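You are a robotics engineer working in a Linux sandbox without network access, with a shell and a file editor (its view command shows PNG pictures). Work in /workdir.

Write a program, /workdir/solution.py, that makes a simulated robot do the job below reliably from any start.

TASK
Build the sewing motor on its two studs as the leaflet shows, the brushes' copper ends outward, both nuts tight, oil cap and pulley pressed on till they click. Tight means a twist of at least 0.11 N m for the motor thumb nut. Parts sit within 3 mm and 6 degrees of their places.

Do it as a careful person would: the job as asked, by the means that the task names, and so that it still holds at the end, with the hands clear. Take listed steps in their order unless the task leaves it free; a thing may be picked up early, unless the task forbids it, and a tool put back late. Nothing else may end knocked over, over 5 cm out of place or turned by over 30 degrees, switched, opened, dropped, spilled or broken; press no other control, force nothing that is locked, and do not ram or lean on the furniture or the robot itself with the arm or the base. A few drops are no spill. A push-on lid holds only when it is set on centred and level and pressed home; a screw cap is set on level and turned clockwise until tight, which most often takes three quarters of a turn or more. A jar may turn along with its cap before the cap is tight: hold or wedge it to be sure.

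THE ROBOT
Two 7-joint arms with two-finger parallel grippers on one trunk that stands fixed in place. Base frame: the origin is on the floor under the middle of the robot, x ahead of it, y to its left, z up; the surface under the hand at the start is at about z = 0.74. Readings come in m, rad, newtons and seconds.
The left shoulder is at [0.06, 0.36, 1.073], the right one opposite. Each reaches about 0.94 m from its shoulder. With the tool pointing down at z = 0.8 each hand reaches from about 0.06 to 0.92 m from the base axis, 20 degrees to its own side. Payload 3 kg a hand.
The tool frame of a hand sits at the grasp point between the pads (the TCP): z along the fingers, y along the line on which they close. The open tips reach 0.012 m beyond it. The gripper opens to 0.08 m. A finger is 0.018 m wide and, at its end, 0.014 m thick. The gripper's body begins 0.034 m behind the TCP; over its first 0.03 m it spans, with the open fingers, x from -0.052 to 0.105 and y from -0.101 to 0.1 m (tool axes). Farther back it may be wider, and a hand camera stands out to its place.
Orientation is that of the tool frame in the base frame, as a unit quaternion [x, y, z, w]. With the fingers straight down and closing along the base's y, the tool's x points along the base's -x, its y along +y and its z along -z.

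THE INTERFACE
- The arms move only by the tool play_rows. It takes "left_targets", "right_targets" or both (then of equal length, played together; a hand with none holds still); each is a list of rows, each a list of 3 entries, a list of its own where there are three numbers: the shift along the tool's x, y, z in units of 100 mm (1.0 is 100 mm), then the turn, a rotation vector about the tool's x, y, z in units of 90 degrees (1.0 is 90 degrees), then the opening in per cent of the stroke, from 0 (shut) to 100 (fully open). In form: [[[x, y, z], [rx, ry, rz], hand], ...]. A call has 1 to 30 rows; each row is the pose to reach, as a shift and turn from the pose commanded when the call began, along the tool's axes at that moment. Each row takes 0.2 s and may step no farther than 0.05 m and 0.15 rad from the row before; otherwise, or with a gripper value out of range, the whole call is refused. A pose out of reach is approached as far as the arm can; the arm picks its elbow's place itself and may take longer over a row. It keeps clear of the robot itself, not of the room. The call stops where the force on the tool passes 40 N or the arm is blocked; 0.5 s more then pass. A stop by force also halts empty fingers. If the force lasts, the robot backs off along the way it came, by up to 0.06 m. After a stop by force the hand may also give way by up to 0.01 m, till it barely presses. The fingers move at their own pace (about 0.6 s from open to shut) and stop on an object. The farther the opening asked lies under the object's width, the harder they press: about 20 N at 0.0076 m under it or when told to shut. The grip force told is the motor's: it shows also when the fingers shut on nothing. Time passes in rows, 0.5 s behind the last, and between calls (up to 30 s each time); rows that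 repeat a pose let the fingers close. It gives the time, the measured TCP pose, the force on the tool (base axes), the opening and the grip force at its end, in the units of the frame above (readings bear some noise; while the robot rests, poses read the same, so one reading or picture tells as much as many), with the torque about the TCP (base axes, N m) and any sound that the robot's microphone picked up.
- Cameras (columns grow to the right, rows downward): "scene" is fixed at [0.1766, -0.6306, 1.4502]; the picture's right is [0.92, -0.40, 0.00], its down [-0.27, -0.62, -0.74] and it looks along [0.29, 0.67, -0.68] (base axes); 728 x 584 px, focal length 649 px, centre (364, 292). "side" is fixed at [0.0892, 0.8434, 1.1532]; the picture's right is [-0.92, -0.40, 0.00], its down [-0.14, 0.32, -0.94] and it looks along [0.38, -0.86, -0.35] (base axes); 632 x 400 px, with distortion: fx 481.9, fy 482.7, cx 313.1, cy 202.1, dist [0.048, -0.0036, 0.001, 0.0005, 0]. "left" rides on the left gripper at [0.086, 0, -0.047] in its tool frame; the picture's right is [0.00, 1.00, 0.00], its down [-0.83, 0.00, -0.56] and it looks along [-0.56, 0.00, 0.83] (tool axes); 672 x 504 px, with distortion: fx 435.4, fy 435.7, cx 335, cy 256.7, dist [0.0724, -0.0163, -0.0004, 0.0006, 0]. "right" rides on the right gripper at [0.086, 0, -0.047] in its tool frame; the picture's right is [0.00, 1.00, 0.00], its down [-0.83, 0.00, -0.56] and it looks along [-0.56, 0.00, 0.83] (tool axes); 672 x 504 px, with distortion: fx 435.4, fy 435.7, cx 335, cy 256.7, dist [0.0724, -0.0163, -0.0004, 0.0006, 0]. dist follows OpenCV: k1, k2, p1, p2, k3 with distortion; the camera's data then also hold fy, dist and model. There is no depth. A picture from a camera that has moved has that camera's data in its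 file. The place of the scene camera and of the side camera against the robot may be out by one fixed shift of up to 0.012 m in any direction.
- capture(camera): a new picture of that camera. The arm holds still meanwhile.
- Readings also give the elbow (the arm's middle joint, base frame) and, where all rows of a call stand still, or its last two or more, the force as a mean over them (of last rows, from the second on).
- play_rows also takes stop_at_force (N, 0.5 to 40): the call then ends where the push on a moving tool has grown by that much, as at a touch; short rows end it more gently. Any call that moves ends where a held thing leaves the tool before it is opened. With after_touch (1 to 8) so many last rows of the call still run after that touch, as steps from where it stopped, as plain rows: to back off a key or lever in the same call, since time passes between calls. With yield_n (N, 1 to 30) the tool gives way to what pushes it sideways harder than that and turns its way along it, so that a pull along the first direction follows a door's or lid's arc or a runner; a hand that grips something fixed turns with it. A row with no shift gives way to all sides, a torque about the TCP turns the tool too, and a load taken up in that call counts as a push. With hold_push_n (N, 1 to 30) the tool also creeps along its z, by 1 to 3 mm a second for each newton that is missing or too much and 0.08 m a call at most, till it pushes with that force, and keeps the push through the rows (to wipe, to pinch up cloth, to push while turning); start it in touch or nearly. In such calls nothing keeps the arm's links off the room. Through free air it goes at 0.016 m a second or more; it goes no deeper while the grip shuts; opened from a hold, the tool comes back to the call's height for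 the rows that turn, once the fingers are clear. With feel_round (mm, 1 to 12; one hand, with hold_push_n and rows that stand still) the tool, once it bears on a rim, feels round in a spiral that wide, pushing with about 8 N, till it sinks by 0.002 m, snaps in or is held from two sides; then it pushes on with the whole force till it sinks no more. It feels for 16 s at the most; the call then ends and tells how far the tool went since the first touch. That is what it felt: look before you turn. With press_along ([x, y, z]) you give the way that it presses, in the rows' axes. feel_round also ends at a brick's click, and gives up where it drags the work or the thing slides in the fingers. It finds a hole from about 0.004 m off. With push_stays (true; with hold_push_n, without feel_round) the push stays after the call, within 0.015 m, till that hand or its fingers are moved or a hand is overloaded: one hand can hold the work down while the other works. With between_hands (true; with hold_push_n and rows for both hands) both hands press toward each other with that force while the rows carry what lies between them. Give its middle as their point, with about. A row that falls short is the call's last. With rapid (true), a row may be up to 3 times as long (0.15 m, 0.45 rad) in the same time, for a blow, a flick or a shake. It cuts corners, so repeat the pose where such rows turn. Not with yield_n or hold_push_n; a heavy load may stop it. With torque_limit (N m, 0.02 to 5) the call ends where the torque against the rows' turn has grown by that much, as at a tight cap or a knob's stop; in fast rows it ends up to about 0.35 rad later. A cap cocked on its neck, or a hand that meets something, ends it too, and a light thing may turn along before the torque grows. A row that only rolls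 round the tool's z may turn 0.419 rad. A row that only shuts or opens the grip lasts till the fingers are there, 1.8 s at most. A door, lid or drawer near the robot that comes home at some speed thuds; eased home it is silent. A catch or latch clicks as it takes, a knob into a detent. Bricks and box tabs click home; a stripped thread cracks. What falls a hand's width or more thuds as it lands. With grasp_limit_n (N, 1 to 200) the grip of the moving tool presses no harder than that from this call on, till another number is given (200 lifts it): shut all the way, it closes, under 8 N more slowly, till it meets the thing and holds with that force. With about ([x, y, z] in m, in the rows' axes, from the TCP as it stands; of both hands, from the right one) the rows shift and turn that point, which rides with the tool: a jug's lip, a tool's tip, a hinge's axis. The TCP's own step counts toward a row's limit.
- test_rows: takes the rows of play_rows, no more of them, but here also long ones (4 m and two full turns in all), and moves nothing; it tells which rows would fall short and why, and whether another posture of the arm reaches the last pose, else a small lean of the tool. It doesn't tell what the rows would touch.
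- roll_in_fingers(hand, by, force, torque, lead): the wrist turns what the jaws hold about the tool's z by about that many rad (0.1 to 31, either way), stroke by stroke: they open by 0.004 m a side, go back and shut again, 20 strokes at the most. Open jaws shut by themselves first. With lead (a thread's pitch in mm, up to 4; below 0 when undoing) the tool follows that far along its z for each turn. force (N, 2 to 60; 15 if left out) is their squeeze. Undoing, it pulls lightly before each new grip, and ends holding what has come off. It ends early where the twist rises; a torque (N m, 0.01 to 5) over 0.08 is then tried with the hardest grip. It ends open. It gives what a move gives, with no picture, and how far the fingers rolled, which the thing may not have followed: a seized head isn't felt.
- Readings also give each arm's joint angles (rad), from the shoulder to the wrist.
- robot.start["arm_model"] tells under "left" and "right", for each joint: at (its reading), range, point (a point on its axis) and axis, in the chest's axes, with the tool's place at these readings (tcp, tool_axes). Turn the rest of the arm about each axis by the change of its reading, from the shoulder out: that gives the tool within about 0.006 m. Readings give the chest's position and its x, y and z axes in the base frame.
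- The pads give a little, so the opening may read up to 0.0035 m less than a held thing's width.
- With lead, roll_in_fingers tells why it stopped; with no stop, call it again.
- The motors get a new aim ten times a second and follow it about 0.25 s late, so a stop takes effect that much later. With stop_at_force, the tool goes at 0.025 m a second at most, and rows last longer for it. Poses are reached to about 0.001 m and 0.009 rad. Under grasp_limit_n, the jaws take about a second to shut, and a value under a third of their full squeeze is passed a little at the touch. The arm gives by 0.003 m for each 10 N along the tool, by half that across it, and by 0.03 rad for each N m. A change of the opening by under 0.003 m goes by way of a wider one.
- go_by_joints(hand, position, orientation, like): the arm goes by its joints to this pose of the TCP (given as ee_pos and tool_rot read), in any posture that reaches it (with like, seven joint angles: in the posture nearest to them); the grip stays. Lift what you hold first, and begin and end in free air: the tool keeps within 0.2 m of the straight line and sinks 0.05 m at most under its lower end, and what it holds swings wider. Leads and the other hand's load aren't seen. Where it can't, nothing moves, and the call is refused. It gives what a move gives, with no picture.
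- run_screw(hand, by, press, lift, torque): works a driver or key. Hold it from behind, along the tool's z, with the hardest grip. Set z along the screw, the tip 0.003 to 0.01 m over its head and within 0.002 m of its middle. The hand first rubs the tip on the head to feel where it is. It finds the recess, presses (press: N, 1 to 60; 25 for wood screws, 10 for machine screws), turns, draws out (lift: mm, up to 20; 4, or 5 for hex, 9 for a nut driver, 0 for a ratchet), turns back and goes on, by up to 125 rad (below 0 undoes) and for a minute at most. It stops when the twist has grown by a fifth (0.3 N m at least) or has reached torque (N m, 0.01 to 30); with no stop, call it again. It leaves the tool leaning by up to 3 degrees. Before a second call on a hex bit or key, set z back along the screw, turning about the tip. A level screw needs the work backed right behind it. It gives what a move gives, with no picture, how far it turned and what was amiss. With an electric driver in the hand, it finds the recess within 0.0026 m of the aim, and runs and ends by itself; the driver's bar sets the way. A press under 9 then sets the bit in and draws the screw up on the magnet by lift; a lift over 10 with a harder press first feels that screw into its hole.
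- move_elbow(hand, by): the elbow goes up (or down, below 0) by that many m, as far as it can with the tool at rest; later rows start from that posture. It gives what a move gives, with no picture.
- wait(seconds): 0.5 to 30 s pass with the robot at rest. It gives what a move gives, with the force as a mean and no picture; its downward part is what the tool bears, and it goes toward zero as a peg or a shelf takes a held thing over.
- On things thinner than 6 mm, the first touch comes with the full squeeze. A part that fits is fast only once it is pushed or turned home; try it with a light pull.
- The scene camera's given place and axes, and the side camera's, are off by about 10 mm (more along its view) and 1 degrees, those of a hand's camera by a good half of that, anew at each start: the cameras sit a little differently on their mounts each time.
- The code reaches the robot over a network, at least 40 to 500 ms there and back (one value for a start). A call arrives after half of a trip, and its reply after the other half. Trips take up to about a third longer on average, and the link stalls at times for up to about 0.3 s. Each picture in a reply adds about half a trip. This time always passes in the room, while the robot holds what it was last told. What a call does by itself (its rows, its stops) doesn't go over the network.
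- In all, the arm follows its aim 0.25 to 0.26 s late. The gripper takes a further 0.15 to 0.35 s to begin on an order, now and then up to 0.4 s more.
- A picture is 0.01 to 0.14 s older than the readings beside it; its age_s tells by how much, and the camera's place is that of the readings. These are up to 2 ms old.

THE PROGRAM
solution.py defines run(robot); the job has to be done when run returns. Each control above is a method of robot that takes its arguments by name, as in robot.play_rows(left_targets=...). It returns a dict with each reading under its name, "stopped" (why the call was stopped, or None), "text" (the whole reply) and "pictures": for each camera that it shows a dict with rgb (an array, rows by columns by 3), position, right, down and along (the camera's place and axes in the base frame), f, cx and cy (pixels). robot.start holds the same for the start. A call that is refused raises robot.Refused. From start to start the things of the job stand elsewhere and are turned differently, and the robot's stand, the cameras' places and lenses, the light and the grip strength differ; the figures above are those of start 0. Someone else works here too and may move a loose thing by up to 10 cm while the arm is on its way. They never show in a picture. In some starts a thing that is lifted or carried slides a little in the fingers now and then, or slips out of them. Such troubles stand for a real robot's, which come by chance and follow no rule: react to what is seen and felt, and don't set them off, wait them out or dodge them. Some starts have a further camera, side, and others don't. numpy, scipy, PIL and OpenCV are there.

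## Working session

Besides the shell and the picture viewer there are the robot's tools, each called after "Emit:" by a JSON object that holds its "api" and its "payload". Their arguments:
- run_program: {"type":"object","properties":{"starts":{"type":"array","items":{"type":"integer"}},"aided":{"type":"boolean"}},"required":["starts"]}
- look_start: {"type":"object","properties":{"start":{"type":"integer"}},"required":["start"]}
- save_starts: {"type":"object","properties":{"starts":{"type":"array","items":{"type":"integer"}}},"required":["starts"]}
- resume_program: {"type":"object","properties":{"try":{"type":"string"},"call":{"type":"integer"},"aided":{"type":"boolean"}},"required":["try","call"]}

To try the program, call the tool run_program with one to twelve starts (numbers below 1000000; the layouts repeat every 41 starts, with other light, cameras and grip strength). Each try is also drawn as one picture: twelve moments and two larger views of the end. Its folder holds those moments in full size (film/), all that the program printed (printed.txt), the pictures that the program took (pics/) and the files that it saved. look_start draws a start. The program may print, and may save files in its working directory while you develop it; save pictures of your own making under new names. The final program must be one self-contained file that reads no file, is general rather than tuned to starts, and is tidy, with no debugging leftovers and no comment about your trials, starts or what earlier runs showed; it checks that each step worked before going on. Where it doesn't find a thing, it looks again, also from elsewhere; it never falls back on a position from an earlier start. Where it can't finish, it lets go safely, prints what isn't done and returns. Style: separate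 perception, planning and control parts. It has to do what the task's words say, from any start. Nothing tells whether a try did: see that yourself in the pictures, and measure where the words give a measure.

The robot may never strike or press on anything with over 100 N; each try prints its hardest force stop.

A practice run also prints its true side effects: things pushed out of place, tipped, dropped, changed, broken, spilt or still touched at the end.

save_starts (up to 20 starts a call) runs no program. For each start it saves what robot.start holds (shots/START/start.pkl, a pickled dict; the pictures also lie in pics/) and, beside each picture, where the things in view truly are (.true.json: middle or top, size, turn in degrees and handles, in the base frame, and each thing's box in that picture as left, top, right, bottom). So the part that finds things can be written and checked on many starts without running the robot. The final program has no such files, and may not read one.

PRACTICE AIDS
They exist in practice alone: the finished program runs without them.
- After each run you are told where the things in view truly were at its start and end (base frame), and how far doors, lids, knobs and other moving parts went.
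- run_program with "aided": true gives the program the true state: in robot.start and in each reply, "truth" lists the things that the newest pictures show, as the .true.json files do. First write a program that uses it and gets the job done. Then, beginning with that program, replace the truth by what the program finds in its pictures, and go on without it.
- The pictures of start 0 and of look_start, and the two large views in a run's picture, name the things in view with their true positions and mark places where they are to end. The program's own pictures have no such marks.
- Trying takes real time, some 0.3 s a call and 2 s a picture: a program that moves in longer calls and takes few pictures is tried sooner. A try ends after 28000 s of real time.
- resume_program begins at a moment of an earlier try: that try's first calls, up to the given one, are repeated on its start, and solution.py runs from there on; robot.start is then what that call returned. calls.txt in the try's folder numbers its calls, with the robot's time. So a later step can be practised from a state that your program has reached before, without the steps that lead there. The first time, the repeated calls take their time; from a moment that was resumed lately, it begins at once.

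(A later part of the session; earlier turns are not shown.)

```bash
cd /workdir; cat src/e2_find.py src/e3_track.py
```

```text
# ======================================================================================
# Perception: finding and measuring parts
# ======================================================================================

SMALL = 0.025
LIKELY, SURE, RARELY = 0.22, 0.45, 0.94
FLAT_SPREAD = np.array([6 * MM, 6 * MM, 0.03 * MM, 0.01 * DEG, 0.01 * DEG, 15 * DEG])
TIPPED_SPREAD = np.array([6 * MM, 6 * MM, 0.3 * MM, 4 * DEG, 4 * DEG, 15 * DEG])


def fit(views, shape, pose, spread, axes=np.eye(3), screens=(), reaches=(4, 3, 2, 2)):
    """The pose near the given one that suits the views best; spread is how far it may be off along and about axes."""
    outlines = [o for o in (Outline.of(view, shape, pose, screens, 300) for view in views) if len(o.points) > 8]
    offset = np.zeros(6)
    for reach in reaches if outlines else ():
        middle, rows = apply(pose, shape.middle), []
        for outline in outlines:
            normals, misses, weights = outline.match(pose, reach)
            rows.append((misses, weights, leverage(*outline.pulls(pose, normals), middle, axes)))
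        step = robust_step(*map(np.concatenate, zip(*rows)), max(1.0, reach / 2), spread, offset)
        offset += step
        pose = nudged(frame(middle), np.r_[axes @ step[:3], axes @ step[3:]]) @ shifted(pose, -middle)
    return pose


def seen_in(views, point, margin=0.0):
    """The views that show point, and margin round it."""
    ring = point + margin * np.array([[0, 0, 0], X, -X, Y, -Y])
    return [view for view in views if view.shows(view.project(ring)).all() and (point - view.eye) @ view.pose[:3, 2] > 0.03]


class Sighting(Part):
    """A part as some views suggest it: lying in one of its ways (rest) on a level, flat or tipped off the board's edge."""

    def __init__(self, room, kind, rest, yaw, xy, level, tip):
        R = turn(room.edge_hinge(xy) * tip) @ turn(Z * yaw) @ rest
        super().__init__(kind, room.rest_pose(kind.shape, R, xy, level))
        self.room, self.rest, self.yaw, self.level, self.tip = room, rest, yaw, level, tip

    def can_rest(self):
        """Whether it neither floats beside the board nor sinks into it."""
        if self.level == BOARD_Z:
            return self.room.board_gap(self.middle) < 0.005
        points = apply(self.pose, self.shape.skin)
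        return np.minimum(-self.room.board_gap(points), BOARD_Z - points[:, 2]).max() < 0.0025

    def resembles(self, other):
        period = self.kind.period if abs(self.rest[2, 2]) > 0.5 else 2 * np.pi
        turned = abs(wrap(self.yaw - other.yaw, period)) if period else 0
        return np.linalg.norm(self.middle - other.middle) + (turned + abs(self.tip - other.tip) / 3) * self.shape.radius < 0.003

    def refine(self, views, screens=()):
        for reaches in ((5, 3), (3, 2), (2, 2))[:3 if self.tip else 2]:
            self.pose = fit(views, self.shape, self.pose, TIPPED_SPREAD if self.tip else FLAT_SPREAD, screens=screens, reaches=reaches)
            self.pose = self.room.rest_pose(self.shape, self.pose[:3, :3], self.middle, self.level)
        usual = self.rest is self.kind.rests[0] and not self.tip
        self.merit = merit_of(views, self, screens) * (1 if usual else RARELY) * (1 if self.can_rest() else 0.6)
        return self

    def again(self, view, screens=()):
        """The same sighting, measured anew in another view."""
        found = copy.copy(self)
        found.pose = shifted(self.pose, slid(view, self.shape, self.pose, 0.004)[1] - self.middle)
        return found.refine([view], screens)


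def copper_lead(views, pose):
    """How much warmer a brush looks where its copper end should be than at its other end."""
    def warmth(view, points):
        points = points[~BRUSH.shape.hides(points, apply(inverse(pose), view.eye))]
        pixels = view.project(apply(pose, points))
        tints = view.tints(pixels[view.shows(pixels)])
        return np.mean(tints @ [1, -0.5, 0.3]) if len(tints) else np.nan

    leads = [warmth(view, COPPER_END) - warmth(view, COPPER_END * [1, -0.6, 1]) for view in views]
    return np.mean([lead for lead in leads if np.isfinite(lead)] or [0])


def colour_merit(views, part):
    core = apply(part.pose, part.shape.core)
    merit = min(1.0, 0.25 + 1.25 * np.mean([view.colour_share(core, part.kind.colours) for view in views]))
    return merit * np.interp(copper_lead(views, part.pose), (0, 0.35), (0.5, 1)) if part.kind is BRUSH else merit


def edge_merit(views, part, screens=()):
    support = np.concatenate([Outline.of(view, part.shape, part.pose, screens, 300).support(part.pose) for view in views])
    return support.sum() / (len(support) + 10)


def merit_of(views, part, screens=()):
    """How well the views bear out a part's edges and colours (0 to 1)."""
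    return edge_merit(views, part, screens) * colour_merit(views, part)


def slid(view, shape, pose, reach):
    """Where, within reach, the view bears out a shape best: the merit, and the place of the shape's middle."""
    middle = apply(pose, shape.middle)
    shift, merit = Outline(view, shape.sketch(apply(inverse(pose), view.eye))).slide(pose, int(reach * view.scale_at(middle)) + 1)
    return merit, view.on_plane(view.project(middle) + shift, middle[2])[0]


def levels_at(room, shape, rest, point):
    """The levels on which a shape near point may rest, each with an angle by which it is tipped off the board's edge."""
    half, step = np.ptp(shape.points @ rest[:2].T, axis=0).max() / 2, BOARD_Z - TABLE_Z
    gap = room.board_gap(point)
    levels = [(BOARD_Z, 0)] * bool(gap < 0.014) + [(TABLE_Z, 0)] * bool(gap > -0.008)
    if half > 0.01 and -0.008 < gap < half + 0.008:
        levels += [(TABLE_Z, tip) for tip in np.linspace(np.arcsin(step / (2 * half)), np.arcsin(min(step / half, 0.72)), 3)]
    return levels


def guesses(room, view, kind, spot, reach):
    """For each way that a kind may lie, the best guesses within reach of spot, where the colours suit it too."""
    shape, scale, found = kind.shape, view.scale_at(spot), []
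    for rest in kind.rests:
        period = kind.period if abs(rest[2, 2]) > 0.5 else 2 * np.pi
        yaws = np.linspace(0, period, int(np.clip(period * shape.radius * scale / 8, 10 * period / np.pi, 72)) or 1, endpoint=False)
        height = room.floor(spot) - ((shape.points - shape.middle) @ rest[2]).min()
        middle = view.on_plane(view.project(spot), height)[0]
        tries = [(*slid(view, shape, upright(middle, yaw) @ frame(-rest @ shape.middle, rest), reach), yaw) for yaw in yaws]
        for _, xy, yaw in sorted(tries, key=lambda t: -t[0])[:3]:
            for level, tip in levels_at(room, shape, rest, xy):
                guess = Sighting(room, kind, rest, yaw, xy, level, tip)
                guess.pose = shifted(guess.pose, view.on_plane(view.project(xy), guess.middle[2])[0] - guess.middle)
                merit, middle = slid(view, shape, guess.pose, 0.006)
                guess = Sighting(room, kind, rest, yaw, middle, level, tip)
                guess.merit = merit * colour_merit([view], guess)
                found.append(guess)
    return sorted(found, key=lambda guess: -guess.merit)


def silhouette(view, part, grow=0):
    """The pixels that a part covers."""
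    mask = np.zeros(view.usable.shape, np.uint8)
    pixels = view.project(apply(part.pose, part.shape.skin))
    width = int(np.ceil(0.0022 * view.scale_at(part.middle)))
    for u, v in np.unique(np.round(pixels / 2).astype(int) * 2, axis=0):
        cv2.circle(mask, (int(u), int(v)), width + grow, 1, -1)
    return mask > 0


def busy_spots(room, views, known):
    """Places on and round the board where a view has edges of more than one direction that no known part accounts for."""
    spots = []
    for view in views:
        free = view.usable > 0
        for part in known:
            if np.abs(view.project(part.middle) - view.centre).max() < 450:
                free &= ~silhouette(view, part, 3)
        size = int(0.02 * view.scale_at(view.on_plane(view.centre, BOARD_Z)[0])) | 1
        maps = view.edge_maps[:, View.RIM:-View.RIM, View.RIM:-View.RIM]
        density = np.array([cv2.blur(edges * free.astype(np.float32), (size, size)) for edges in maps]) / 255
        busy = cv2.GaussianBlur(np.minimum(density, np.roll(density, len(density) // 2, axis=0)).max(0), (0, 0), size / 5)
        rows, columns = np.nonzero((busy == cv2.dilate(busy, np.ones((size, size)))) & (busy > 0.055) & free)
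        for pixel, strength in zip(np.c_[columns, rows], busy[rows, columns]):
            spot = view.on_plane(pixel, BOARD_Z + 0.005)[0]
            sight = np.linspace(view.on_plane(pixel, TABLE_Z)[0], view.eye, 16)
            if room.may_hold(spot) and room.headroom(spot) > -0.006 and room.leaflet_gap(sight).min() > 0.001:
                spots.append((strength, spot, view))
    return spots


def overlap(a, b):
    """Whether two parts would take up the same room."""
    if np.linalg.norm(a.middle - b.middle) > a.shape.radius + b.shape.radius:
        return False
    small, large = sorted((a, b), key=lambda part: part.shape.radius)
    points = apply(inverse(large.pose) @ small.pose, small.shape.core)
    return bool(np.mean(large.shape.inside(points)) > 0.1 or np.linalg.norm((a.middle - b.middle)[:2]) < 0.8 * np.sort(large.shape.high - large.shape.low)[1] / 2)


def best_at(room, views, kind, spot, view, known, reach=None):
    """The best sighting of one kind near a spot that view shows; None if there is no likely one."""
    rough = [guess for guess in guesses(room, view, kind, spot, reach or 0.7 * kind.shape.radius + 0.003)
             if not any(overlap(guess, part) for part in known)]
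    started, found = [], []
    for guess in rough:
        alike = [other for other in started if other.rest is guess.rest and (other.level, bool(other.tip)) == (guess.level, bool(guess.tip))]
        if guess.merit > max(0.1, 0.7 * rough[0].merit) and len(alike) < 2 and not any(map(guess.resembles, alike)):
            started.append(guess)
            near = sorted(seen_in(views, guess.middle), key=lambda view: -view.scale_at(guess.middle))[:3] or [view]
            found.append(guess.refine(near, [p for p in known if np.linalg.norm(p.middle - guess.middle) < 0.13]))
    return max(found, key=lambda sighting: sighting.merit, default=None)


def likely_spots(kind, spots):
    """The spots that have a kind's colours round them, the best first, and no more than two at one place."""
    radius = min(kind.shape.radius, 0.035)
    disc = np.array([[r * np.cos(a), r * np.sin(a), 0] for r in (0.15, 0.4, 0.65) for a in np.arange(0, 6.2, 0.4)]) * radius
    rated = [(strength * share, spot, view) for strength, spot, view in spots
             if (share := view.colour_share(spot + disc, kind.colours)) > 0.06]
    chosen = []
    for _, spot, view in sorted(rated, key=lambda rating: -rating[0]):
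        if sum(np.linalg.norm(spot - other) < 0.6 * radius + 0.004 for other, _ in chosen) < 2:
            chosen.append((spot, view))
    return chosen


def find_parts(room, views, wanted, known):
    """Sightings of the wanted kinds among the things that aren't known; those that it doesn't find are left out."""
    spots, found, small = busy_spots(room, views, known), [], []
    for kind in sorted(set(wanted), key=lambda kind: -kind.shape.volume):
        rivals = [other for other in wanted if other in look_alikes(kind)]
        taken = [s for s in small if s.merit > SURE + 0.1 and s.kind not in rivals]
        sightings, sure = [], []
        for spot, view in likely_spots(kind, spots)[:36]:
            if len(sure) < len(rivals) and not any(covers(s, view, spot) for s in sure + taken):
                sighting = best_at(room, views, kind, spot, view, known + found)
                if sighting and sighting.merit > LIKELY:
                    sightings.append(sighting)
                    sure += [sighting] * bool(sighting.merit > SURE and not any(overlap(sighting, s) for s in sure))
        if kind.shape.radius < SMALL:
            small += sightings
        elif sightings:
            found.append(max(sightings, key=lambda sighting: sighting.merit))
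            spots = [(strength, spot, view) for strength, spot, view in spots if not covers(found[-1], view, spot)]
    return found + share_out(small, [kind for kind in wanted if kind.shape.radius < SMALL])


def covers(part, view, spot):
    """Whether, in a view, a part accounts for what is seen at spot."""
    gaps = np.linalg.norm(view.project(apply(part.pose, part.shape.skin)) - view.project(spot), axis=1)
    return gaps.min() < 0.003 * view.scale_at(spot)


def share_out(sightings, wanted):
    """Picks sightings at different places for the wanted kinds, so that their merits add up to the most."""
    places = []
    for sighting in sorted(sightings, key=lambda sighting: -sighting.merit):
        place = next((place for place in places if overlap(place[0], sighting)), None)
        if place is None:
            places.append([sighting])
        else:
            place.append(sighting)
    best = [[next((s for s in place if s.kind is kind and s.merit > LIKELY), None) for kind in wanted] for place in places]
    merits = np.array([[s.merit if s else 0 for s in row] for row in best]).reshape(len(places), len(wanted))
    return [best[k][n] for k, n in zip(*optimize.linear_sum_assignment(-merits)) if best[k][n]]


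# ======================================================================================
# Perception: keeping track of what is known
# ======================================================================================

GRIPPED_SPREAD = np.array([0.02 * MM, 0.2 * MM, 1 * MM, 0.05 * DEG, 0.05 * DEG, 0.1 * DEG])
SEATED_SPREAD = np.array([0.3 * MM, 0.3 * MM, 3 * MM, 2 * DEG, 2 * DEG, 2 * DEG])
SLID_SPREAD = np.array([5 * MM, 0.2 * MM, 3 * MM, 0.2 * DEG, 8 * DEG, 0.3 * DEG])
LEANING_SPREAD = np.array([4 * MM, 4 * MM, 0.1 * MM, 4 * DEG, 4 * DEG, 0.1 * DEG])
SHAFT_END = Kind("shaft end", [Lathe([(0, 108, 0), (3.1, 108, 0), (3.1, 120.6), (1.9, 122), (0, 122)])], ["steel"])


def screens_for(room, part):
    """The parts that may hide some of this one."""
    return [other for other in room.parts if other is not part and other.kind is not EMPTY_PEG
            and np.linalg.norm(other.middle - part.middle) < other.shape.radius + part.shape.radius + 0.03]


def refit(views, part, reach, screens=(), spread=FLAT_SPREAD):
    """The part, at its own height, where the views show it within reach of its known place; with the merit of that."""
    near = sorted(seen_in(views, part.middle), key=lambda view: -view.scale_at(part.middle))[:3] or views[:1]
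    pose = shifted(part.pose, slid(near[0], part.shape, part.pose, reach)[1] - part.middle) if reach else part.pose
    found = Part(part.kind, fit(near, part.shape, pose, spread, screens=screens))
    found.merit, found.on_peg = merit_of(near, found, screens), part.on_peg
    return found


def find_base(room, views, known=()):
    """The motor's base, from single views whose cameras need not be calibrated."""
    found = []
    for spot, view in likely_spots(BASE, busy_spots(room, views, known))[:10]:
        found += filter(None, [best_at(room, [view], BASE, spot, view, [])])
        if any(sighting.merit > SURE for sighting in found):
            break
    return max((sighting for sighting in found if sighting.merit > LIKELY), key=lambda sighting: sighting.merit, default=None)


def find_pegged(room, views):
    """The parts on the board's own pegs; the board's pose is made to suit them."""
    places = np.array([place for _, place in PEGS]) * MM
    parts = [refit(views, Part(kind, room.board @ frame(place), on_peg=True), 0.006) for (kind, _), place in zip(PEGS, places)]
    seen = apply(inverse(room.board), [part.pose[:3, 3] for part in parts])
    good = np.array([part.merit > 0.35 for part in parts]) & (np.linalg.norm(seen - places, axis=1) < 0.008)
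    if good.sum() >= 3:
        a, b = places[good] - places[good].mean(0), seen[good] - seen[good].mean(0)
        change = upright((0, 0, 0), np.arctan2(np.cross(a, b)[:, 2].sum(), np.sum(a[:, :2] * b[:, :2])))
        room.board = room.board @ shifted(change, (seen[good].mean(0) - apply(change, places[good].mean(0))) * [1, 1, 0])
    return [part if ok else Part(part.kind, room.board @ frame(place), on_peg=True) for part, place, ok in zip(parts, places, good)]


def resight(room, view, part):
    """A part as a close view shows it. It may turn out to be a look-alike, or to lie another way; None if it isn't there."""
    screens = screens_for(room, part)
    if part.kind is ARMATURE and part.on_peg:
        pivot = room.berths[0].pose[:3, 3] + Z * STAND_DEPTH
        leans = [0 * X] + [turn(Z * bearing) @ X * lean for lean in np.array([3, 6, 9, 12]) * DEG
                           for bearing in np.arange(0, 6.2, min(0.8, 3 * DEG / lean))]
        poses = [frame(pivot, turn(lean)) @ frame(Z * -STAND_DEPTH) for lean in leans]
        poses.sort(key=lambda pose: -Outline(view, part.shape.sketch(apply(inverse(pose), view.eye))).slide(pose, 2)[1])
        found = [refit([view], Part(ARMATURE, pose, on_peg=True), 0, spread=LEANING_SPREAD) for pose in poses[:4]]
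    elif part.on_peg:
        found = [refit([view], part, 0.005, screens)]
    else:
        found = [part.again(view, screens)] if isinstance(part, Sighting) else []
        if part.shape.radius < SMALL or not found or found[0].merit < SURE:
            found += [best_at(room, [view], kind, part.middle, view, screens, 0.014) for kind in look_alikes(part.kind)]
    return max((sighting for sighting in found if sighting and sighting.merit > 0.3), key=lambda sighting: sighting.merit, default=None)


def slide_between(shape, A, B):
    """How far a shape's middle shifts and its axis turns from one pose to another."""
    return np.linalg.norm(apply(A, shape.middle) - apply(B, shape.middle)), np.arccos(np.clip(A[:3, 2] @ B[:3, 2], -1, 1))


def risen(view, kind, in_hand, screens=()):
    """A held part's pose in the tool frame, moved up or down to where the view shows it."""
    across = unit(view.tool[:3, 1] * [1, 1, 0])
    axes = np.c_[np.cross(across, Z), across, Z]
    starts = [shifted(view.tool @ in_hand, Z * rise * MM) for rise in (0.3, 1.5, -0.9)]
    found = [Part(kind, fit([view], kind.shape, start, GRIPPED_SPREAD, axes, screens)) for start in starts]
    return inverse(view.tool) @ max(found, key=lambda part: edge_merit([view], part, screens)).pose


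def measure_gripped(view, part, askew):
    """How a part that has just been gripped, and still lies on the ground, sits in the tool frame."""
    in_hand = inverse(view.tool) @ part.pose
    if askew:
        return in_hand
    across = inverse(in_hand)[:3, 1]
    if part.kind.period:
        across = across * [1, 1, 0] if abs(across[2]) < 0.5 else across
        square = np.eye(3)[np.abs(across).argmax()] * np.sign(across[np.abs(across).argmax()])
        across = square if across @ square > np.cos(8 * DEG) else across
    else:
        across = across * [1, 1, 0]
    middle = apply(in_hand, part.shape.middle)
    R = swing(in_hand[:3, :3] @ across, Y) @ in_hand[:3, :3]
    return risen(view, part.kind, frame(middle * [1, 0, 1] - R @ part.shape.middle, R))


def measure_load(view, load, screens=()):
    """How a held part sits in the tool frame: as before, unless the view shows that it has slid."""
    def rated(in_hand):
        return edge_merit([view], Part(load.kind, view.tool @ in_hand), screens), in_hand

    def fitted(start):
        pose = fit([view], load.shape, view.tool @ start, SLID_SPREAD, view.tool[:3, :3], screens, (6, 4, 3, 2))
        return rated(inverse(view.tool) @ pose)

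    kept = rated(load.in_hand)
    if kept[0] > 0.55:
        return load.in_hand
    starts = [frame([x, 0, z], turn(Y * pitch * DEG)) @ load.in_hand
              for x in np.arange(-6, 6.1, 2) * MM for z in np.arange(-2, 10.1, 2) * MM for pitch in (-16, -8, 0, 8, 16)]
    edges = Outline.of(view, load.shape, view.tool @ load.in_hand, screens, 120)
    starts.sort(key=lambda start: -edges.slide(view.tool @ start, 2)[1])
    merit, in_hand = max(map(fitted, [load.in_hand] + starts[:5]), key=lambda result: result[0])
    moved = np.linalg.norm(edges.placed(view.tool @ in_hand)[0] - edges.placed(view.tool @ load.in_hand)[0], axis=1)
    if merit < max(kept[0] + 0.12, 0.3) or moved.mean() < 1.5:
        return load.in_hand
    sunk = rated(risen(view, load.kind, load.in_hand, screens))
    return sunk[1] if moved.mean() < 4 and sunk[0] > merit - 0.06 else in_hand


def held_part(view, load):
    return [Part(load.kind, view.tool @ load.in_hand)] if load else []


def measure_motor(view, motor, load=None):
    """Sets the motor to where a view shows its base; False if the view doesn't show it near its known place."""
    screens = [part for part in motor.parts[1:] if part.shape.radius > 0.016] + held_part(view, load)
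    found = [refit([view], motor.base, reach, screens) for reach in (0, 0.012)]
    merit, _, base = max((edge_merit([view], base, screens), -k, base) for k, base in enumerate(found))
    if merit > 0.3:
        motor.move_to(frame([*base.pose[:2, 3], BOARD_Z], turn(Z * yaw_of(base.pose))))
    return merit > 0.3


def measure_plate(view, motor, load):
    """Sets the brush plate, which has play on the studs, to where a view shows it."""
    plate = motor.last(PLATE)
    found = refit([view], plate, 0, [motor.base] + held_part(view, load))
    if found.merit > 0.3 and gap_between(found.pose, plate.pose)[0] < 0.002:
        plate.pose = found.pose


def measure_shaft(view, motor, load=None):
    """Sets the armature's lean to where a view shows the end of its shaft."""
    armature = motor.last(ARMATURE)
    foot = motor.base.pose @ frame(Z * 27 * MM)
    end = refit([view], Part(SHAFT_END, foot), 0.0025, held_part(view, load))
    if end.merit > 0.3 and gap_between(end.pose, foot)[0] < 0.0035:
        armature.pose = frame(foot[:3, 3], swing(Z, end.middle - foot[:3, 3]) @ foot[:3, :3])


def measure_seated(view, motor, step):
    """The part of a step, as a view shows it at or over its seat."""
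    seat = motor.way_in(step)
    rises = [0, *np.arange(2 * MM, min(step.entry - seat[2, 3], 0.04) + 2 * MM, 2.5 * MM)]
    found = [Part(step.kind, shifted(seat, Z * rise)) for rise in rises]
    found[1:] = sorted(found[1:], key=lambda part: -Outline.of(view, part.shape, part.pose, most=120).slide(part.pose, 3)[1])[:3]
    found = [refit([view], part, 0, motor.parts, SEATED_SPREAD) for part in found]
    return max(found, key=lambda part: part.merit + 0.04 * (part is found[0]))
```

```bash
cd /workdir; cat src/g_room.py src/h_route.py src/k_arm.py
```

```text
# ======================================================================================
# Planning: clearance
# ======================================================================================

COLUMN, ARMS_APART = 0.105, 0.215


def polyline(*corners):
    return np.vstack([np.linspace(a, b, int(np.linalg.norm(np.subtract(a, b)) / 0.002)) for a, b in zip(corners, corners[1:])])


# The upper edges of the board and of the bins at its ends, in the board's frame.
RIMS = np.vstack([polyline(*[(*BOARD_HALF * corner, 0) for corner in [(1, 1), (1, -1), (-1, -1), (-1, 1), (1, 1)]])]
                 + [polyline(*[(BIN_FRONT + x, s * (BIN_SIDE + y), BIN_TOP - BOARD_Z) for x, y in [(0.25, 0), (0.01, 0), (0, 0.01), (0, 0.25)]])
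                    for s in (1, -1)])


def box_gap(boxes, points):
    """How far the nearest of the points (tool frame) stays outside the boxes."""
    x, y, z = points[:, 0], np.abs(points[:, 1]), points[:, 2]
    (x0, y0, z0), (x1, y1, z1) = boxes.astype(points.dtype).transpose(1, 2, 0)[..., None]
    out = np.maximum(np.maximum(x0 - x, x - x1), np.maximum(z0 - z, z - z1))
    return np.maximum(out, np.maximum(np.where(y0 > 0, y0, -1) - y, y - y1)).min(initial=np.inf)


class Room:
    """The board, the leaflet behind it, the space left to the bins and the walls, and the parts known so far."""

    def __init__(self):
        self.board = None
        self.leaflet = None
        self.parts = []
        self.berths = []

    def set_stand(self, stand):
        """The first of the berths, where parts sit on something of the board's own, is that of the armature in its stand."""
        self.berths.insert(0, Part(ARMATURE, stand.pose @ frame(Z * (stand.shape.high[2] - STAND_DEPTH)), on_peg=True))

    def lift(self, part):
        """Takes a part out of the room; the peg that it sat on stays."""
        self.parts.remove(part)
        if part.on_peg and part.kind is not ARMATURE:
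            self.parts.append(Part(EMPTY_PEG, frame([*part.pose[:2, 3], BOARD_Z]), on_peg=True))
            self.berths.append(part)

    def put_back(self, part):
        """Enters a part that sits in its berth again."""
        self.parts = [other for other in self.parts if other.kind is not EMPTY_PEG
                      or np.linalg.norm(other.middle - part.middle) > 0.02] + [part]

    def board_gap(self, points):
        """How far points lie outside the board's outline (below 0: within)."""
        return (np.abs(apply(inverse(self.board), points)[..., :2]) - BOARD_HALF).max(-1)

    def may_hold(self, point):
        """Whether a loose part may lie there."""
        return self.board_gap(point) < 0.11 and apply(inverse(self.board), point)[0] > TABLE_FRONT

    def parking(self, side):
        """Where the hand of that side (1: left) waits."""
        middle = 0 if self.board is None else side * self.board[1, 3]
        return np.array([0.35, side * min(0.66, middle + TABLE_HALF - 0.125), 1.13])

    def floor(self, points, spread=0.0):
        return np.where(self.board_gap(points) < spread, BOARD_Z, TABLE_Z)

    def edge_hinge(self, point):
        """The axis about which a thing at point tips off the nearest edge of the board."""
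        local = apply(inverse(self.board), point)[:2]
        edge = np.argmax(np.abs(local) - BOARD_HALF)
        return np.cross(Z, self.board[:3, edge] * np.sign(local[edge]))

    def rest_pose(self, shape, R, xy, level=None):
        """The pose of a shape that is turned by R and set down with its middle over xy."""
        place = np.array([*xy[:2], 0])
        place[2] = (level or self.floor(place)) - ((shape.points - shape.middle) @ R[2]).min()
        return frame(place - R @ shape.middle, R)

    def leaflet_gap(self, points):
        """How far points stay from the leaflet; while that isn't measured, it is given all the room it may need."""
        if self.leaflet is None:
            foot, half = self.board @ frame(X * (BOARD_HALF[0] + 0.01)), BOARD_HALF[1]
        else:
            foot, half = self.leaflet, LEAFLET_HALF
        local, z = apply(inverse(foot), points), points[..., 2]
        before = (z - TABLE_Z) * np.sin(LEAFLET_LEAN) - local[..., 0] * np.cos(LEAFLET_LEAN)
        return np.maximum(np.maximum(before, np.abs(local[..., 1]) - half), z - LEAFLET_TOP)

    def headroom(self, points):
        """How far points stay from the fixed things."""
        z = points[..., 2]
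        if self.board is None:
            return z - LEAFLET_TOP
        local = apply(inverse(self.board), points)
        beyond = np.abs(local[..., 1]) - BIN_SIDE
        within = np.minimum(local[..., 0] - BIN_FRONT, beyond)
        bins = np.minimum(np.maximum(-within, z - BIN_TOP - np.clip(within - 0.025, 0, 0.04)), np.maximum(0.16 - beyond, z - BIN_TOP))
        walls = TABLE_HALF - np.abs(local[..., 1])
        return np.min([self.leaflet_gap(points) - 0.006, bins, walls, z - self.floor(points, 1.5 * MM)], axis=0)

    def points(self, near, reach, ignore=()):
        """The surface points of the parts that come within reach of any of the places near."""
        clouds = [apply(p.pose, p.shape.skin) for p in self.parts if p not in ignore
                  and np.linalg.norm(near - p.middle, axis=-1).min() < reach + p.shape.radius]
        return np.vstack(clouds + [np.zeros((0, 3))]).astype(np.float32)

    def fixed_gap(self, poses, boxes):
        """For tool poses (n x 4 x 4): the room between the boxes of the hand and the fixed things."""
        corners = box_corners(boxes) @ poses[:, :3, :3].transpose(0, 2, 1) + poses[:, None, :3, 3]
        gap = np.minimum(self.headroom(corners), np.linalg.norm(corners[:, :, None, :2] - SHOULDERS, axis=-1).min(2) - COLUMN).min(1)
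        for k in np.flatnonzero((corners[..., 2].min(1) < BIN_TOP + 0.02) & (gap > 0)):
            rims = apply(inverse(poses[k]) @ self.board, RIMS)
            gap[k] = min(gap[k], box_gap(boxes, rims[(np.abs(rims).max(1) < 0.21) & (rims[:, 2] < 0.04)]))
        return gap

    def parts_gap(self, poses, boxes, ignore=()):
        """For tool poses: the room between the boxes of the hand and the parts, up to 0.03."""
        R, p = poses[:, :3, :3].astype(np.float32), poses[:, None, :3, 3].astype(np.float32)
        points = self.points(poses[:, :3, 3] - 0.07 * poses[:, :3, 2], 0.2, ignore)
        lowest = (box_corners(boxes) @ R.transpose(0, 2, 1) + p)[..., 2].min(1)
        return np.array([min(0.03, box_gap(boxes, (points[points[:, 2] > lowest[k] - 0.03] - p[k]) @ R[k])) for k in range(len(poses))])

    def hand_gap(self, poses, opening, load=None, ignore=()):
        """For tool poses: the room round the hand and its load (points in the tool frame)."""
        boxes = hand_boxes(opening, load)
        gap = self.fixed_gap(poses, boxes)
        return np.minimum(gap, self.parts_gap(poses, boxes, ignore)) if gap.min() > -0.002 else gap

    def arm_gap(self, chain, Q, ignore=()):
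        """For postures Q: the room round the forearm and the wrist, which also keep off the other arm where it is parked."""
        centres, radii = chain.balls(Q)
        rim = centres[:, :, None] + radii[:, None, None] * unit([-Z, X - Z, X, Y - Z, -Y - Z])
        other = np.array([SHOULDERS[0] * [1, -chain.side], self.parking(-chain.side)[:2]])
        apart = np.linalg.norm(centres[:, -2:, None, :2] - other, axis=-1).min((1, 2)) - ARMS_APART
        gap = np.minimum(self.headroom(rim).min((1, 2)), apart)
        tall = self.points(centres.reshape(-1, 3), radii.max() + 0.03, ignore)[::3]
        if len(tall):
            for k in range(len(Q)):
                gap[k] = min(gap[k], (np.linalg.norm(tall[:, None] - centres[k], axis=-1) - radii).min())
        return gap


# ======================================================================================
# Planning: routes and looks
# ======================================================================================

def line_between(A, B, count):
    """Poses evenly spread from A (left out) to B."""
    step = np.r_[B[:3, 3] - A[:3, 3], turn_vector(B[:3, :3] @ A[:3, :3].T)]
    return np.array([nudged(A, step * k / count) for k in range(1, count + 1)])


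def nearest_on(path, pose):
    """The pose on a path of poses that is most like the given one."""
    fine = [path[0]] + [between for A, B in zip(path, path[1:]) for between in line_between(A, B, 24)]
    return min(fine, key=lambda other: np.linalg.norm((other - pose)[:3] * [0.05, 0.05, 0.05, 1]))


def dislike(arm, poses):
    """An extra cost for the poses at which the arm has failed before, and a smaller one for others at those places."""
    cost = np.zeros(len(poses))
    for missed in arm.missed:
        apart = np.linalg.norm((poses - missed)[:, :3], axis=1)
        cost += (apart[:, 3] < 0.03) * (2 + 3 * (apart[:, :3].max(1) < 0.5))
    return cost


def swing_is_clear(room, arm, start, end):
    """Whether the arm can go by its joints from one posture to another."""
    Q = start + np.linspace(0, 1, 8 + int(12 * np.abs(end - start).max()))[:, None] * (end - start)
    poses = arm.chain.tools(Q)
    path = poses[:, :3, 3]
    chord = unit(path[-1] - path[0])
    along = np.clip((path - path[0]) @ chord, 0, np.linalg.norm(path[-1] - path[0]))
    if np.linalg.norm(path - path[0] - along[:, None] * chord, axis=1).max() > 0.17 or path[:, 2].min() < min(path[0, 2], path[-1, 2]) - 0.04:
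        return False
    lowest = (box_corners(hand_boxes(arm.span, arm.load_points)) @ poses[:, 2, :3].T + path[:, 2]).min(0)
    under_way = np.minimum(*(np.linalg.norm((path - path[k])[:, :2], axis=1) for k in (0, -1))) > 0.02
    if np.any(under_way & (lowest < BOARD_Z + 0.058)):
        return False
    wanted = np.clip(0.004 + 0.04 * np.minimum(np.abs(Q - start).max(1), np.abs(Q - end).max(1)), 0, 0.02)
    if np.any(room.hand_gap(poses, arm.span, arm.load_points) < wanted):
        return False
    gap = room.arm_gap(arm.chain, Q)
    return gap.min() > min(0, gap[0] - 0.002)


def plan_route(room, arm, goal, posture):
    """Legs to the goal: (pose, None) goes straight, (pose, posture) goes by the joints."""
    def raised(pose, start, level):
        if level <= pose[2, 3] + 0.01:
            return pose, start
        outward = unit((pose[:3, 3] - arm.chain.pivots[0]) * [1, 1, 0])
        for reach in (0, 0.05, -0.05, 0.1):
            line = line_between(pose, shifted(pose, Z * (level - pose[2, 3]) + reach * outward), 10 if reach else 4)
            Q, ok = arm.chain.follows(line, start)
            gap = room.hand_gap(np.array([pose, *line]), arm.span, arm.load_points) if ok.all() else None
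            if ok.all() and gap.min() > min(0.002, gap[0] - 0.002):
                return line[-1], Q[-1]
        return None

    levels = (0, 0.86, 0.93, 0.99, 1.06, 1.13)
    ups = {level: raised(arm.aim, arm.joints, level) for level in levels}
    downs = {level: raised(goal, posture, level) for level in levels}
    pairs = [(ups[a], downs[b]) for a, b in sorted(itertools.product(levels, repeat=2), key=lambda ab: (max(ab), sum(ab)))
             if ups[a] and downs[b] and (a == 0 or ups[a][0] is not arm.aim) and (b == 0 or downs[b][0] is not goal)]

    def legs(up, down, via=()):
        return [(up[0], None)] * (up[0] is not arm.aim) + list(via) + [down] + [(goal, None)] * (down[0] is not goal)

    for up, down in pairs:
        if swing_is_clear(room, arm, up[1], down[1]):
            return legs(up, down)
    for up, down in pairs[::-1][:6]:
        for lift in (0, 0.12, 0.25):
            middle = (up[1] + down[1]) / 2 - lift * np.eye(7)[1]
            if swing_is_clear(room, arm, up[1], middle) and swing_is_clear(room, arm, middle, down[1]):
                return legs(up, down, [(arm.chain.tools(middle[None])[0], middle)])
    raise Trouble("no clear way for the %s arm" % arm.side)


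def pose_that_sees(point, distance, heading, slant):
    """The tool pose whose camera sees point from distance, looking slant away from straight down."""
    R = grip_axes(heading, CAMERA_PITCH - slant)
    return frame(point - R @ (CAMERA_MOUNT[:3, 3] + distance * CAMERA_MOUNT[:3, 2]), R)


def first_clear(room, arm, poses, costs, margin=0.015):
    """The cheapest of the poses that the arm reaches with room to spare: (cost, pose, posture) or None."""
    poses = np.array(poses)
    Q, cost = arm.chain.postures(poses, arm.joints)
    cost = cost + costs + dislike(arm, poses)
    for k in np.argsort(cost)[:np.isfinite(cost).sum()]:
        if room.hand_gap(poses[k:k + 1], arm.span, arm.load_points)[0] > margin and room.arm_gap(arm.chain, Q[k:k + 1])[0] > 0.005:
            return cost[k], poses[k], Q[k]
    return None


def plan_look(room, arm, point, distance, headings, slant=0.0):
    """A look at point, as near to the wish as the arm allows: (cost, pose, posture) or None."""
    for turns, slants, backs in (((0,), (0,), (0,)), ((0, -25, 25), (0, -15, 15), (0, 0.04)),
                                 ((0, -50, 50, -90, 90, 135, -135, 180), (0, -20, 20, 35), (0, 0.05, 0.12))):
        options = list(itertools.product(headings, turns, slants, backs))
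        poses = [pose_that_sees(point, distance + back, heading + t * DEG, slant + s * DEG) for heading, t, s, back in options]
        found = first_clear(room, arm, poses, [abs(t) / 25 + abs(s) / 12 + back / 0.04 for _, t, s, back in options])
        if found:
            return found
    return None


# ======================================================================================
# Control: one arm
# ======================================================================================

class Load:
    """What a hand holds: its kind, its pose in the tool frame, and the width between the pads."""

    def __init__(self, kind, in_hand, width):
        self.kind, self.shape, self.in_hand, self.width = kind, kind.shape, in_hand, width


class Arm:
    """Moves one arm, and keeps its last readings, the pose it was told (aim) and what it holds.

    While the hand is close to something, way_out has the opening and the pose that take it clear again.
    """

    def __init__(self, robot, side):
        self.robot, self.side = robot, side
        self.chain = Chain(robot.start["arm_model"][side], np.array(robot.start["chest position"]))
        self.camera = Camera(side)
        self.load = self.way_out = None
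        self.parked = False
        self.heard = ""
        self.missed = []
        self.read(robot.start)
        self.aim = self.pose
        self.opening = min(self.width, FULL_OPENING)

    def read(self, reply):
        self.pose = frame(reply[self.side + "_ee_pos"], Rotation.from_quat(reply[self.side + "_tool_rot"]).as_matrix())
        self.joints = np.array(reply[self.side + "_joint angles"])
        self.force = np.array(reply.get(self.side + "_mean force", reply[self.side + "_force"]))
        self.width = reply[self.side + "_width"]
        self.stopped = reply.get("stopped")
        self.heard += "".join(line for line in reply.get("text", "").splitlines() if line.startswith("heard"))

    def check_load(self):
        load = self.load
        if load and (self.width < 0.002 or "left the tool" in (self.stopped or "")):
            self.grip(min(load.width + 0.004, FULL_OPENING))
            raise Slipped("the %s slipped out" % load.kind.name, self.pose[:3, 3])

    @property
    def span(self):
        """The opening to reckon with for clearance."""
        return self.width if self.load else self.opening

    @property
    def load_points(self):
        return apply(self.load.in_hand, self.load.shape.points) if self.load else None

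    def play(self, rows, **options):
        """Plays rows of (pose, opening); True if they all ran."""
        base = inverse(self.aim)
        targets = [[list((base @ pose)[:3, 3] / 0.1), list(turn_vector((base @ pose)[:3, :3]) / (np.pi / 2)),
                    float(np.clip(100 * opening / FULL_OPENING, 0, 100))] for pose, opening in rows]
        path = [self.aim] + [pose for pose, _ in rows]
        try:
            self.read(self.robot.play_rows(**{self.side + "_targets": targets}, **options))
        except self.robot.Refused as refusal:
            raise Trouble("the %s arm refused a move: %s" % (self.side, refusal))
        self.aim, self.opening = rows[-1]
        self.parked = False
        if self.stopped:
            self.aim = nearest_on(path, self.pose)
        distance, angle = gap_between(self.aim, self.pose)
        astray = np.linalg.norm(self.force) < 4 and (distance > 0.004 or angle > 0.03)
        if astray:
            self.aim = self.pose
        self.check_load()
        return not (self.stopped or astray)

    def move(self, target, pace=0.045, rest=0, opening=None, **options):
        """Goes straight to target in rows of pace metres, then rests for some rows; True if it got there."""
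        opening = self.opening if opening is None else opening
        distance, angle = gap_between(self.aim, target)
        line = line_between(self.aim, target, int(max(1, np.ceil(distance / pace), np.ceil(angle / 0.14))))
        rows = [(pose, opening) for pose in line] + [(target, opening)] * rest
        return all(self.play(rows[k:k + 30], **options) for k in range(0, len(rows), 30))

    def go(self, target, **options):
        if not self.move(target, **options):
            raise Trouble("the %s arm didn't get there (%s)" % (self.side, self.stopped or "out of reach"))

    def shift(self, by, height):
        """Shifts the tool sideways by most of that, and to a height. The arm follows no step under a millimetre, hence the hop."""
        goal = frame([*(self.aim[:2, 3] + 0.75 * by[:2]), height], self.aim[:3, :3])
        return self.play([(shifted(goal, Z * 0.0025), self.opening), (goal, self.opening)], stop_at_force=5)

    def grip(self, opening):
        if opening > 0:
            self.load = None
        self.play([(self.aim, opening)])

    def wait(self, seconds=0.5):
        self.read(self.robot.wait(seconds=seconds))
        self.check_load()

    def withdraw(self):
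        """Takes the hand clear of what it was working on."""
        if self.way_out:
            opening, pose = self.way_out
            if not self.load and abs(self.opening - opening) > 1e-4:
                self.grip(opening)
            self.way_out = None
            self.move(pose, pace=0.015)

    def swing(self, pose, joints, splits=2):
        """Goes by the joints; where the robot doesn't take that, in halves, and at last in straight pieces."""
        try:
            self.read(self.robot.go_by_joints(hand=self.side, position=list(pose[:3, 3]), like=list(joints),
                                              orientation=list(Rotation.from_matrix(pose[:3, :3]).as_quat())))
        except self.robot.Refused:
            if not splits:
                self.go(pose)
                return
            middle = (self.joints + joints) / 2
            self.swing(self.chain.tools(middle[None])[0], middle, splits - 1)
            self.swing(pose, joints, splits - 1)
            return
        self.parked = False
        self.aim = self.pose if self.stopped else pose
        self.check_load()
        if self.stopped:
            raise Trouble("the %s arm was stopped on its way (%s)" % (self.side, self.stopped))

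    def travel(self, room, goal, posture, opening=None):
        """Goes to goal by a route that keeps clear of the room; empty fingers end at the given opening."""
        if opening is not None and opening < self.opening - 1e-4:
            self.grip(opening)
        try:
            for pose, joints in plan_route(room, self, goal, posture):
                self.go(pose) if joints is None else self.swing(pose, joints)
        except Slipped:
            raise
        except Trouble:
            self.missed.append(goal)
            raise
        if opening is not None and opening > self.opening + 1e-4:
            self.grip(opening)

    def park(self, room):
        """Swings out to its own side, where the other arm doesn't come."""
        if not self.parked:
            places = [room.parking(self.chain.side) - Y * self.chain.side * inward for inward in (0, 0.07)]
            poses = [frame(place, grip_axes(heading * DEG)) for place in places for heading in range(0, 360, 45)]
            found = first_clear(room, self, poses, 2 * (np.arange(len(poses)) // 8))
            if not found:
                raise Trouble("no place to park the %s arm" % self.side)
            self.travel(room, *found[1:])
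            self.parked = True

    def look(self):
        """A picture, once the arm has come to rest."""
        self.wait()
        picture = self.robot.capture(camera=self.side)["pictures"][self.side]
        return View(picture, self.camera, self.pose[:3, 3], self.width)
```

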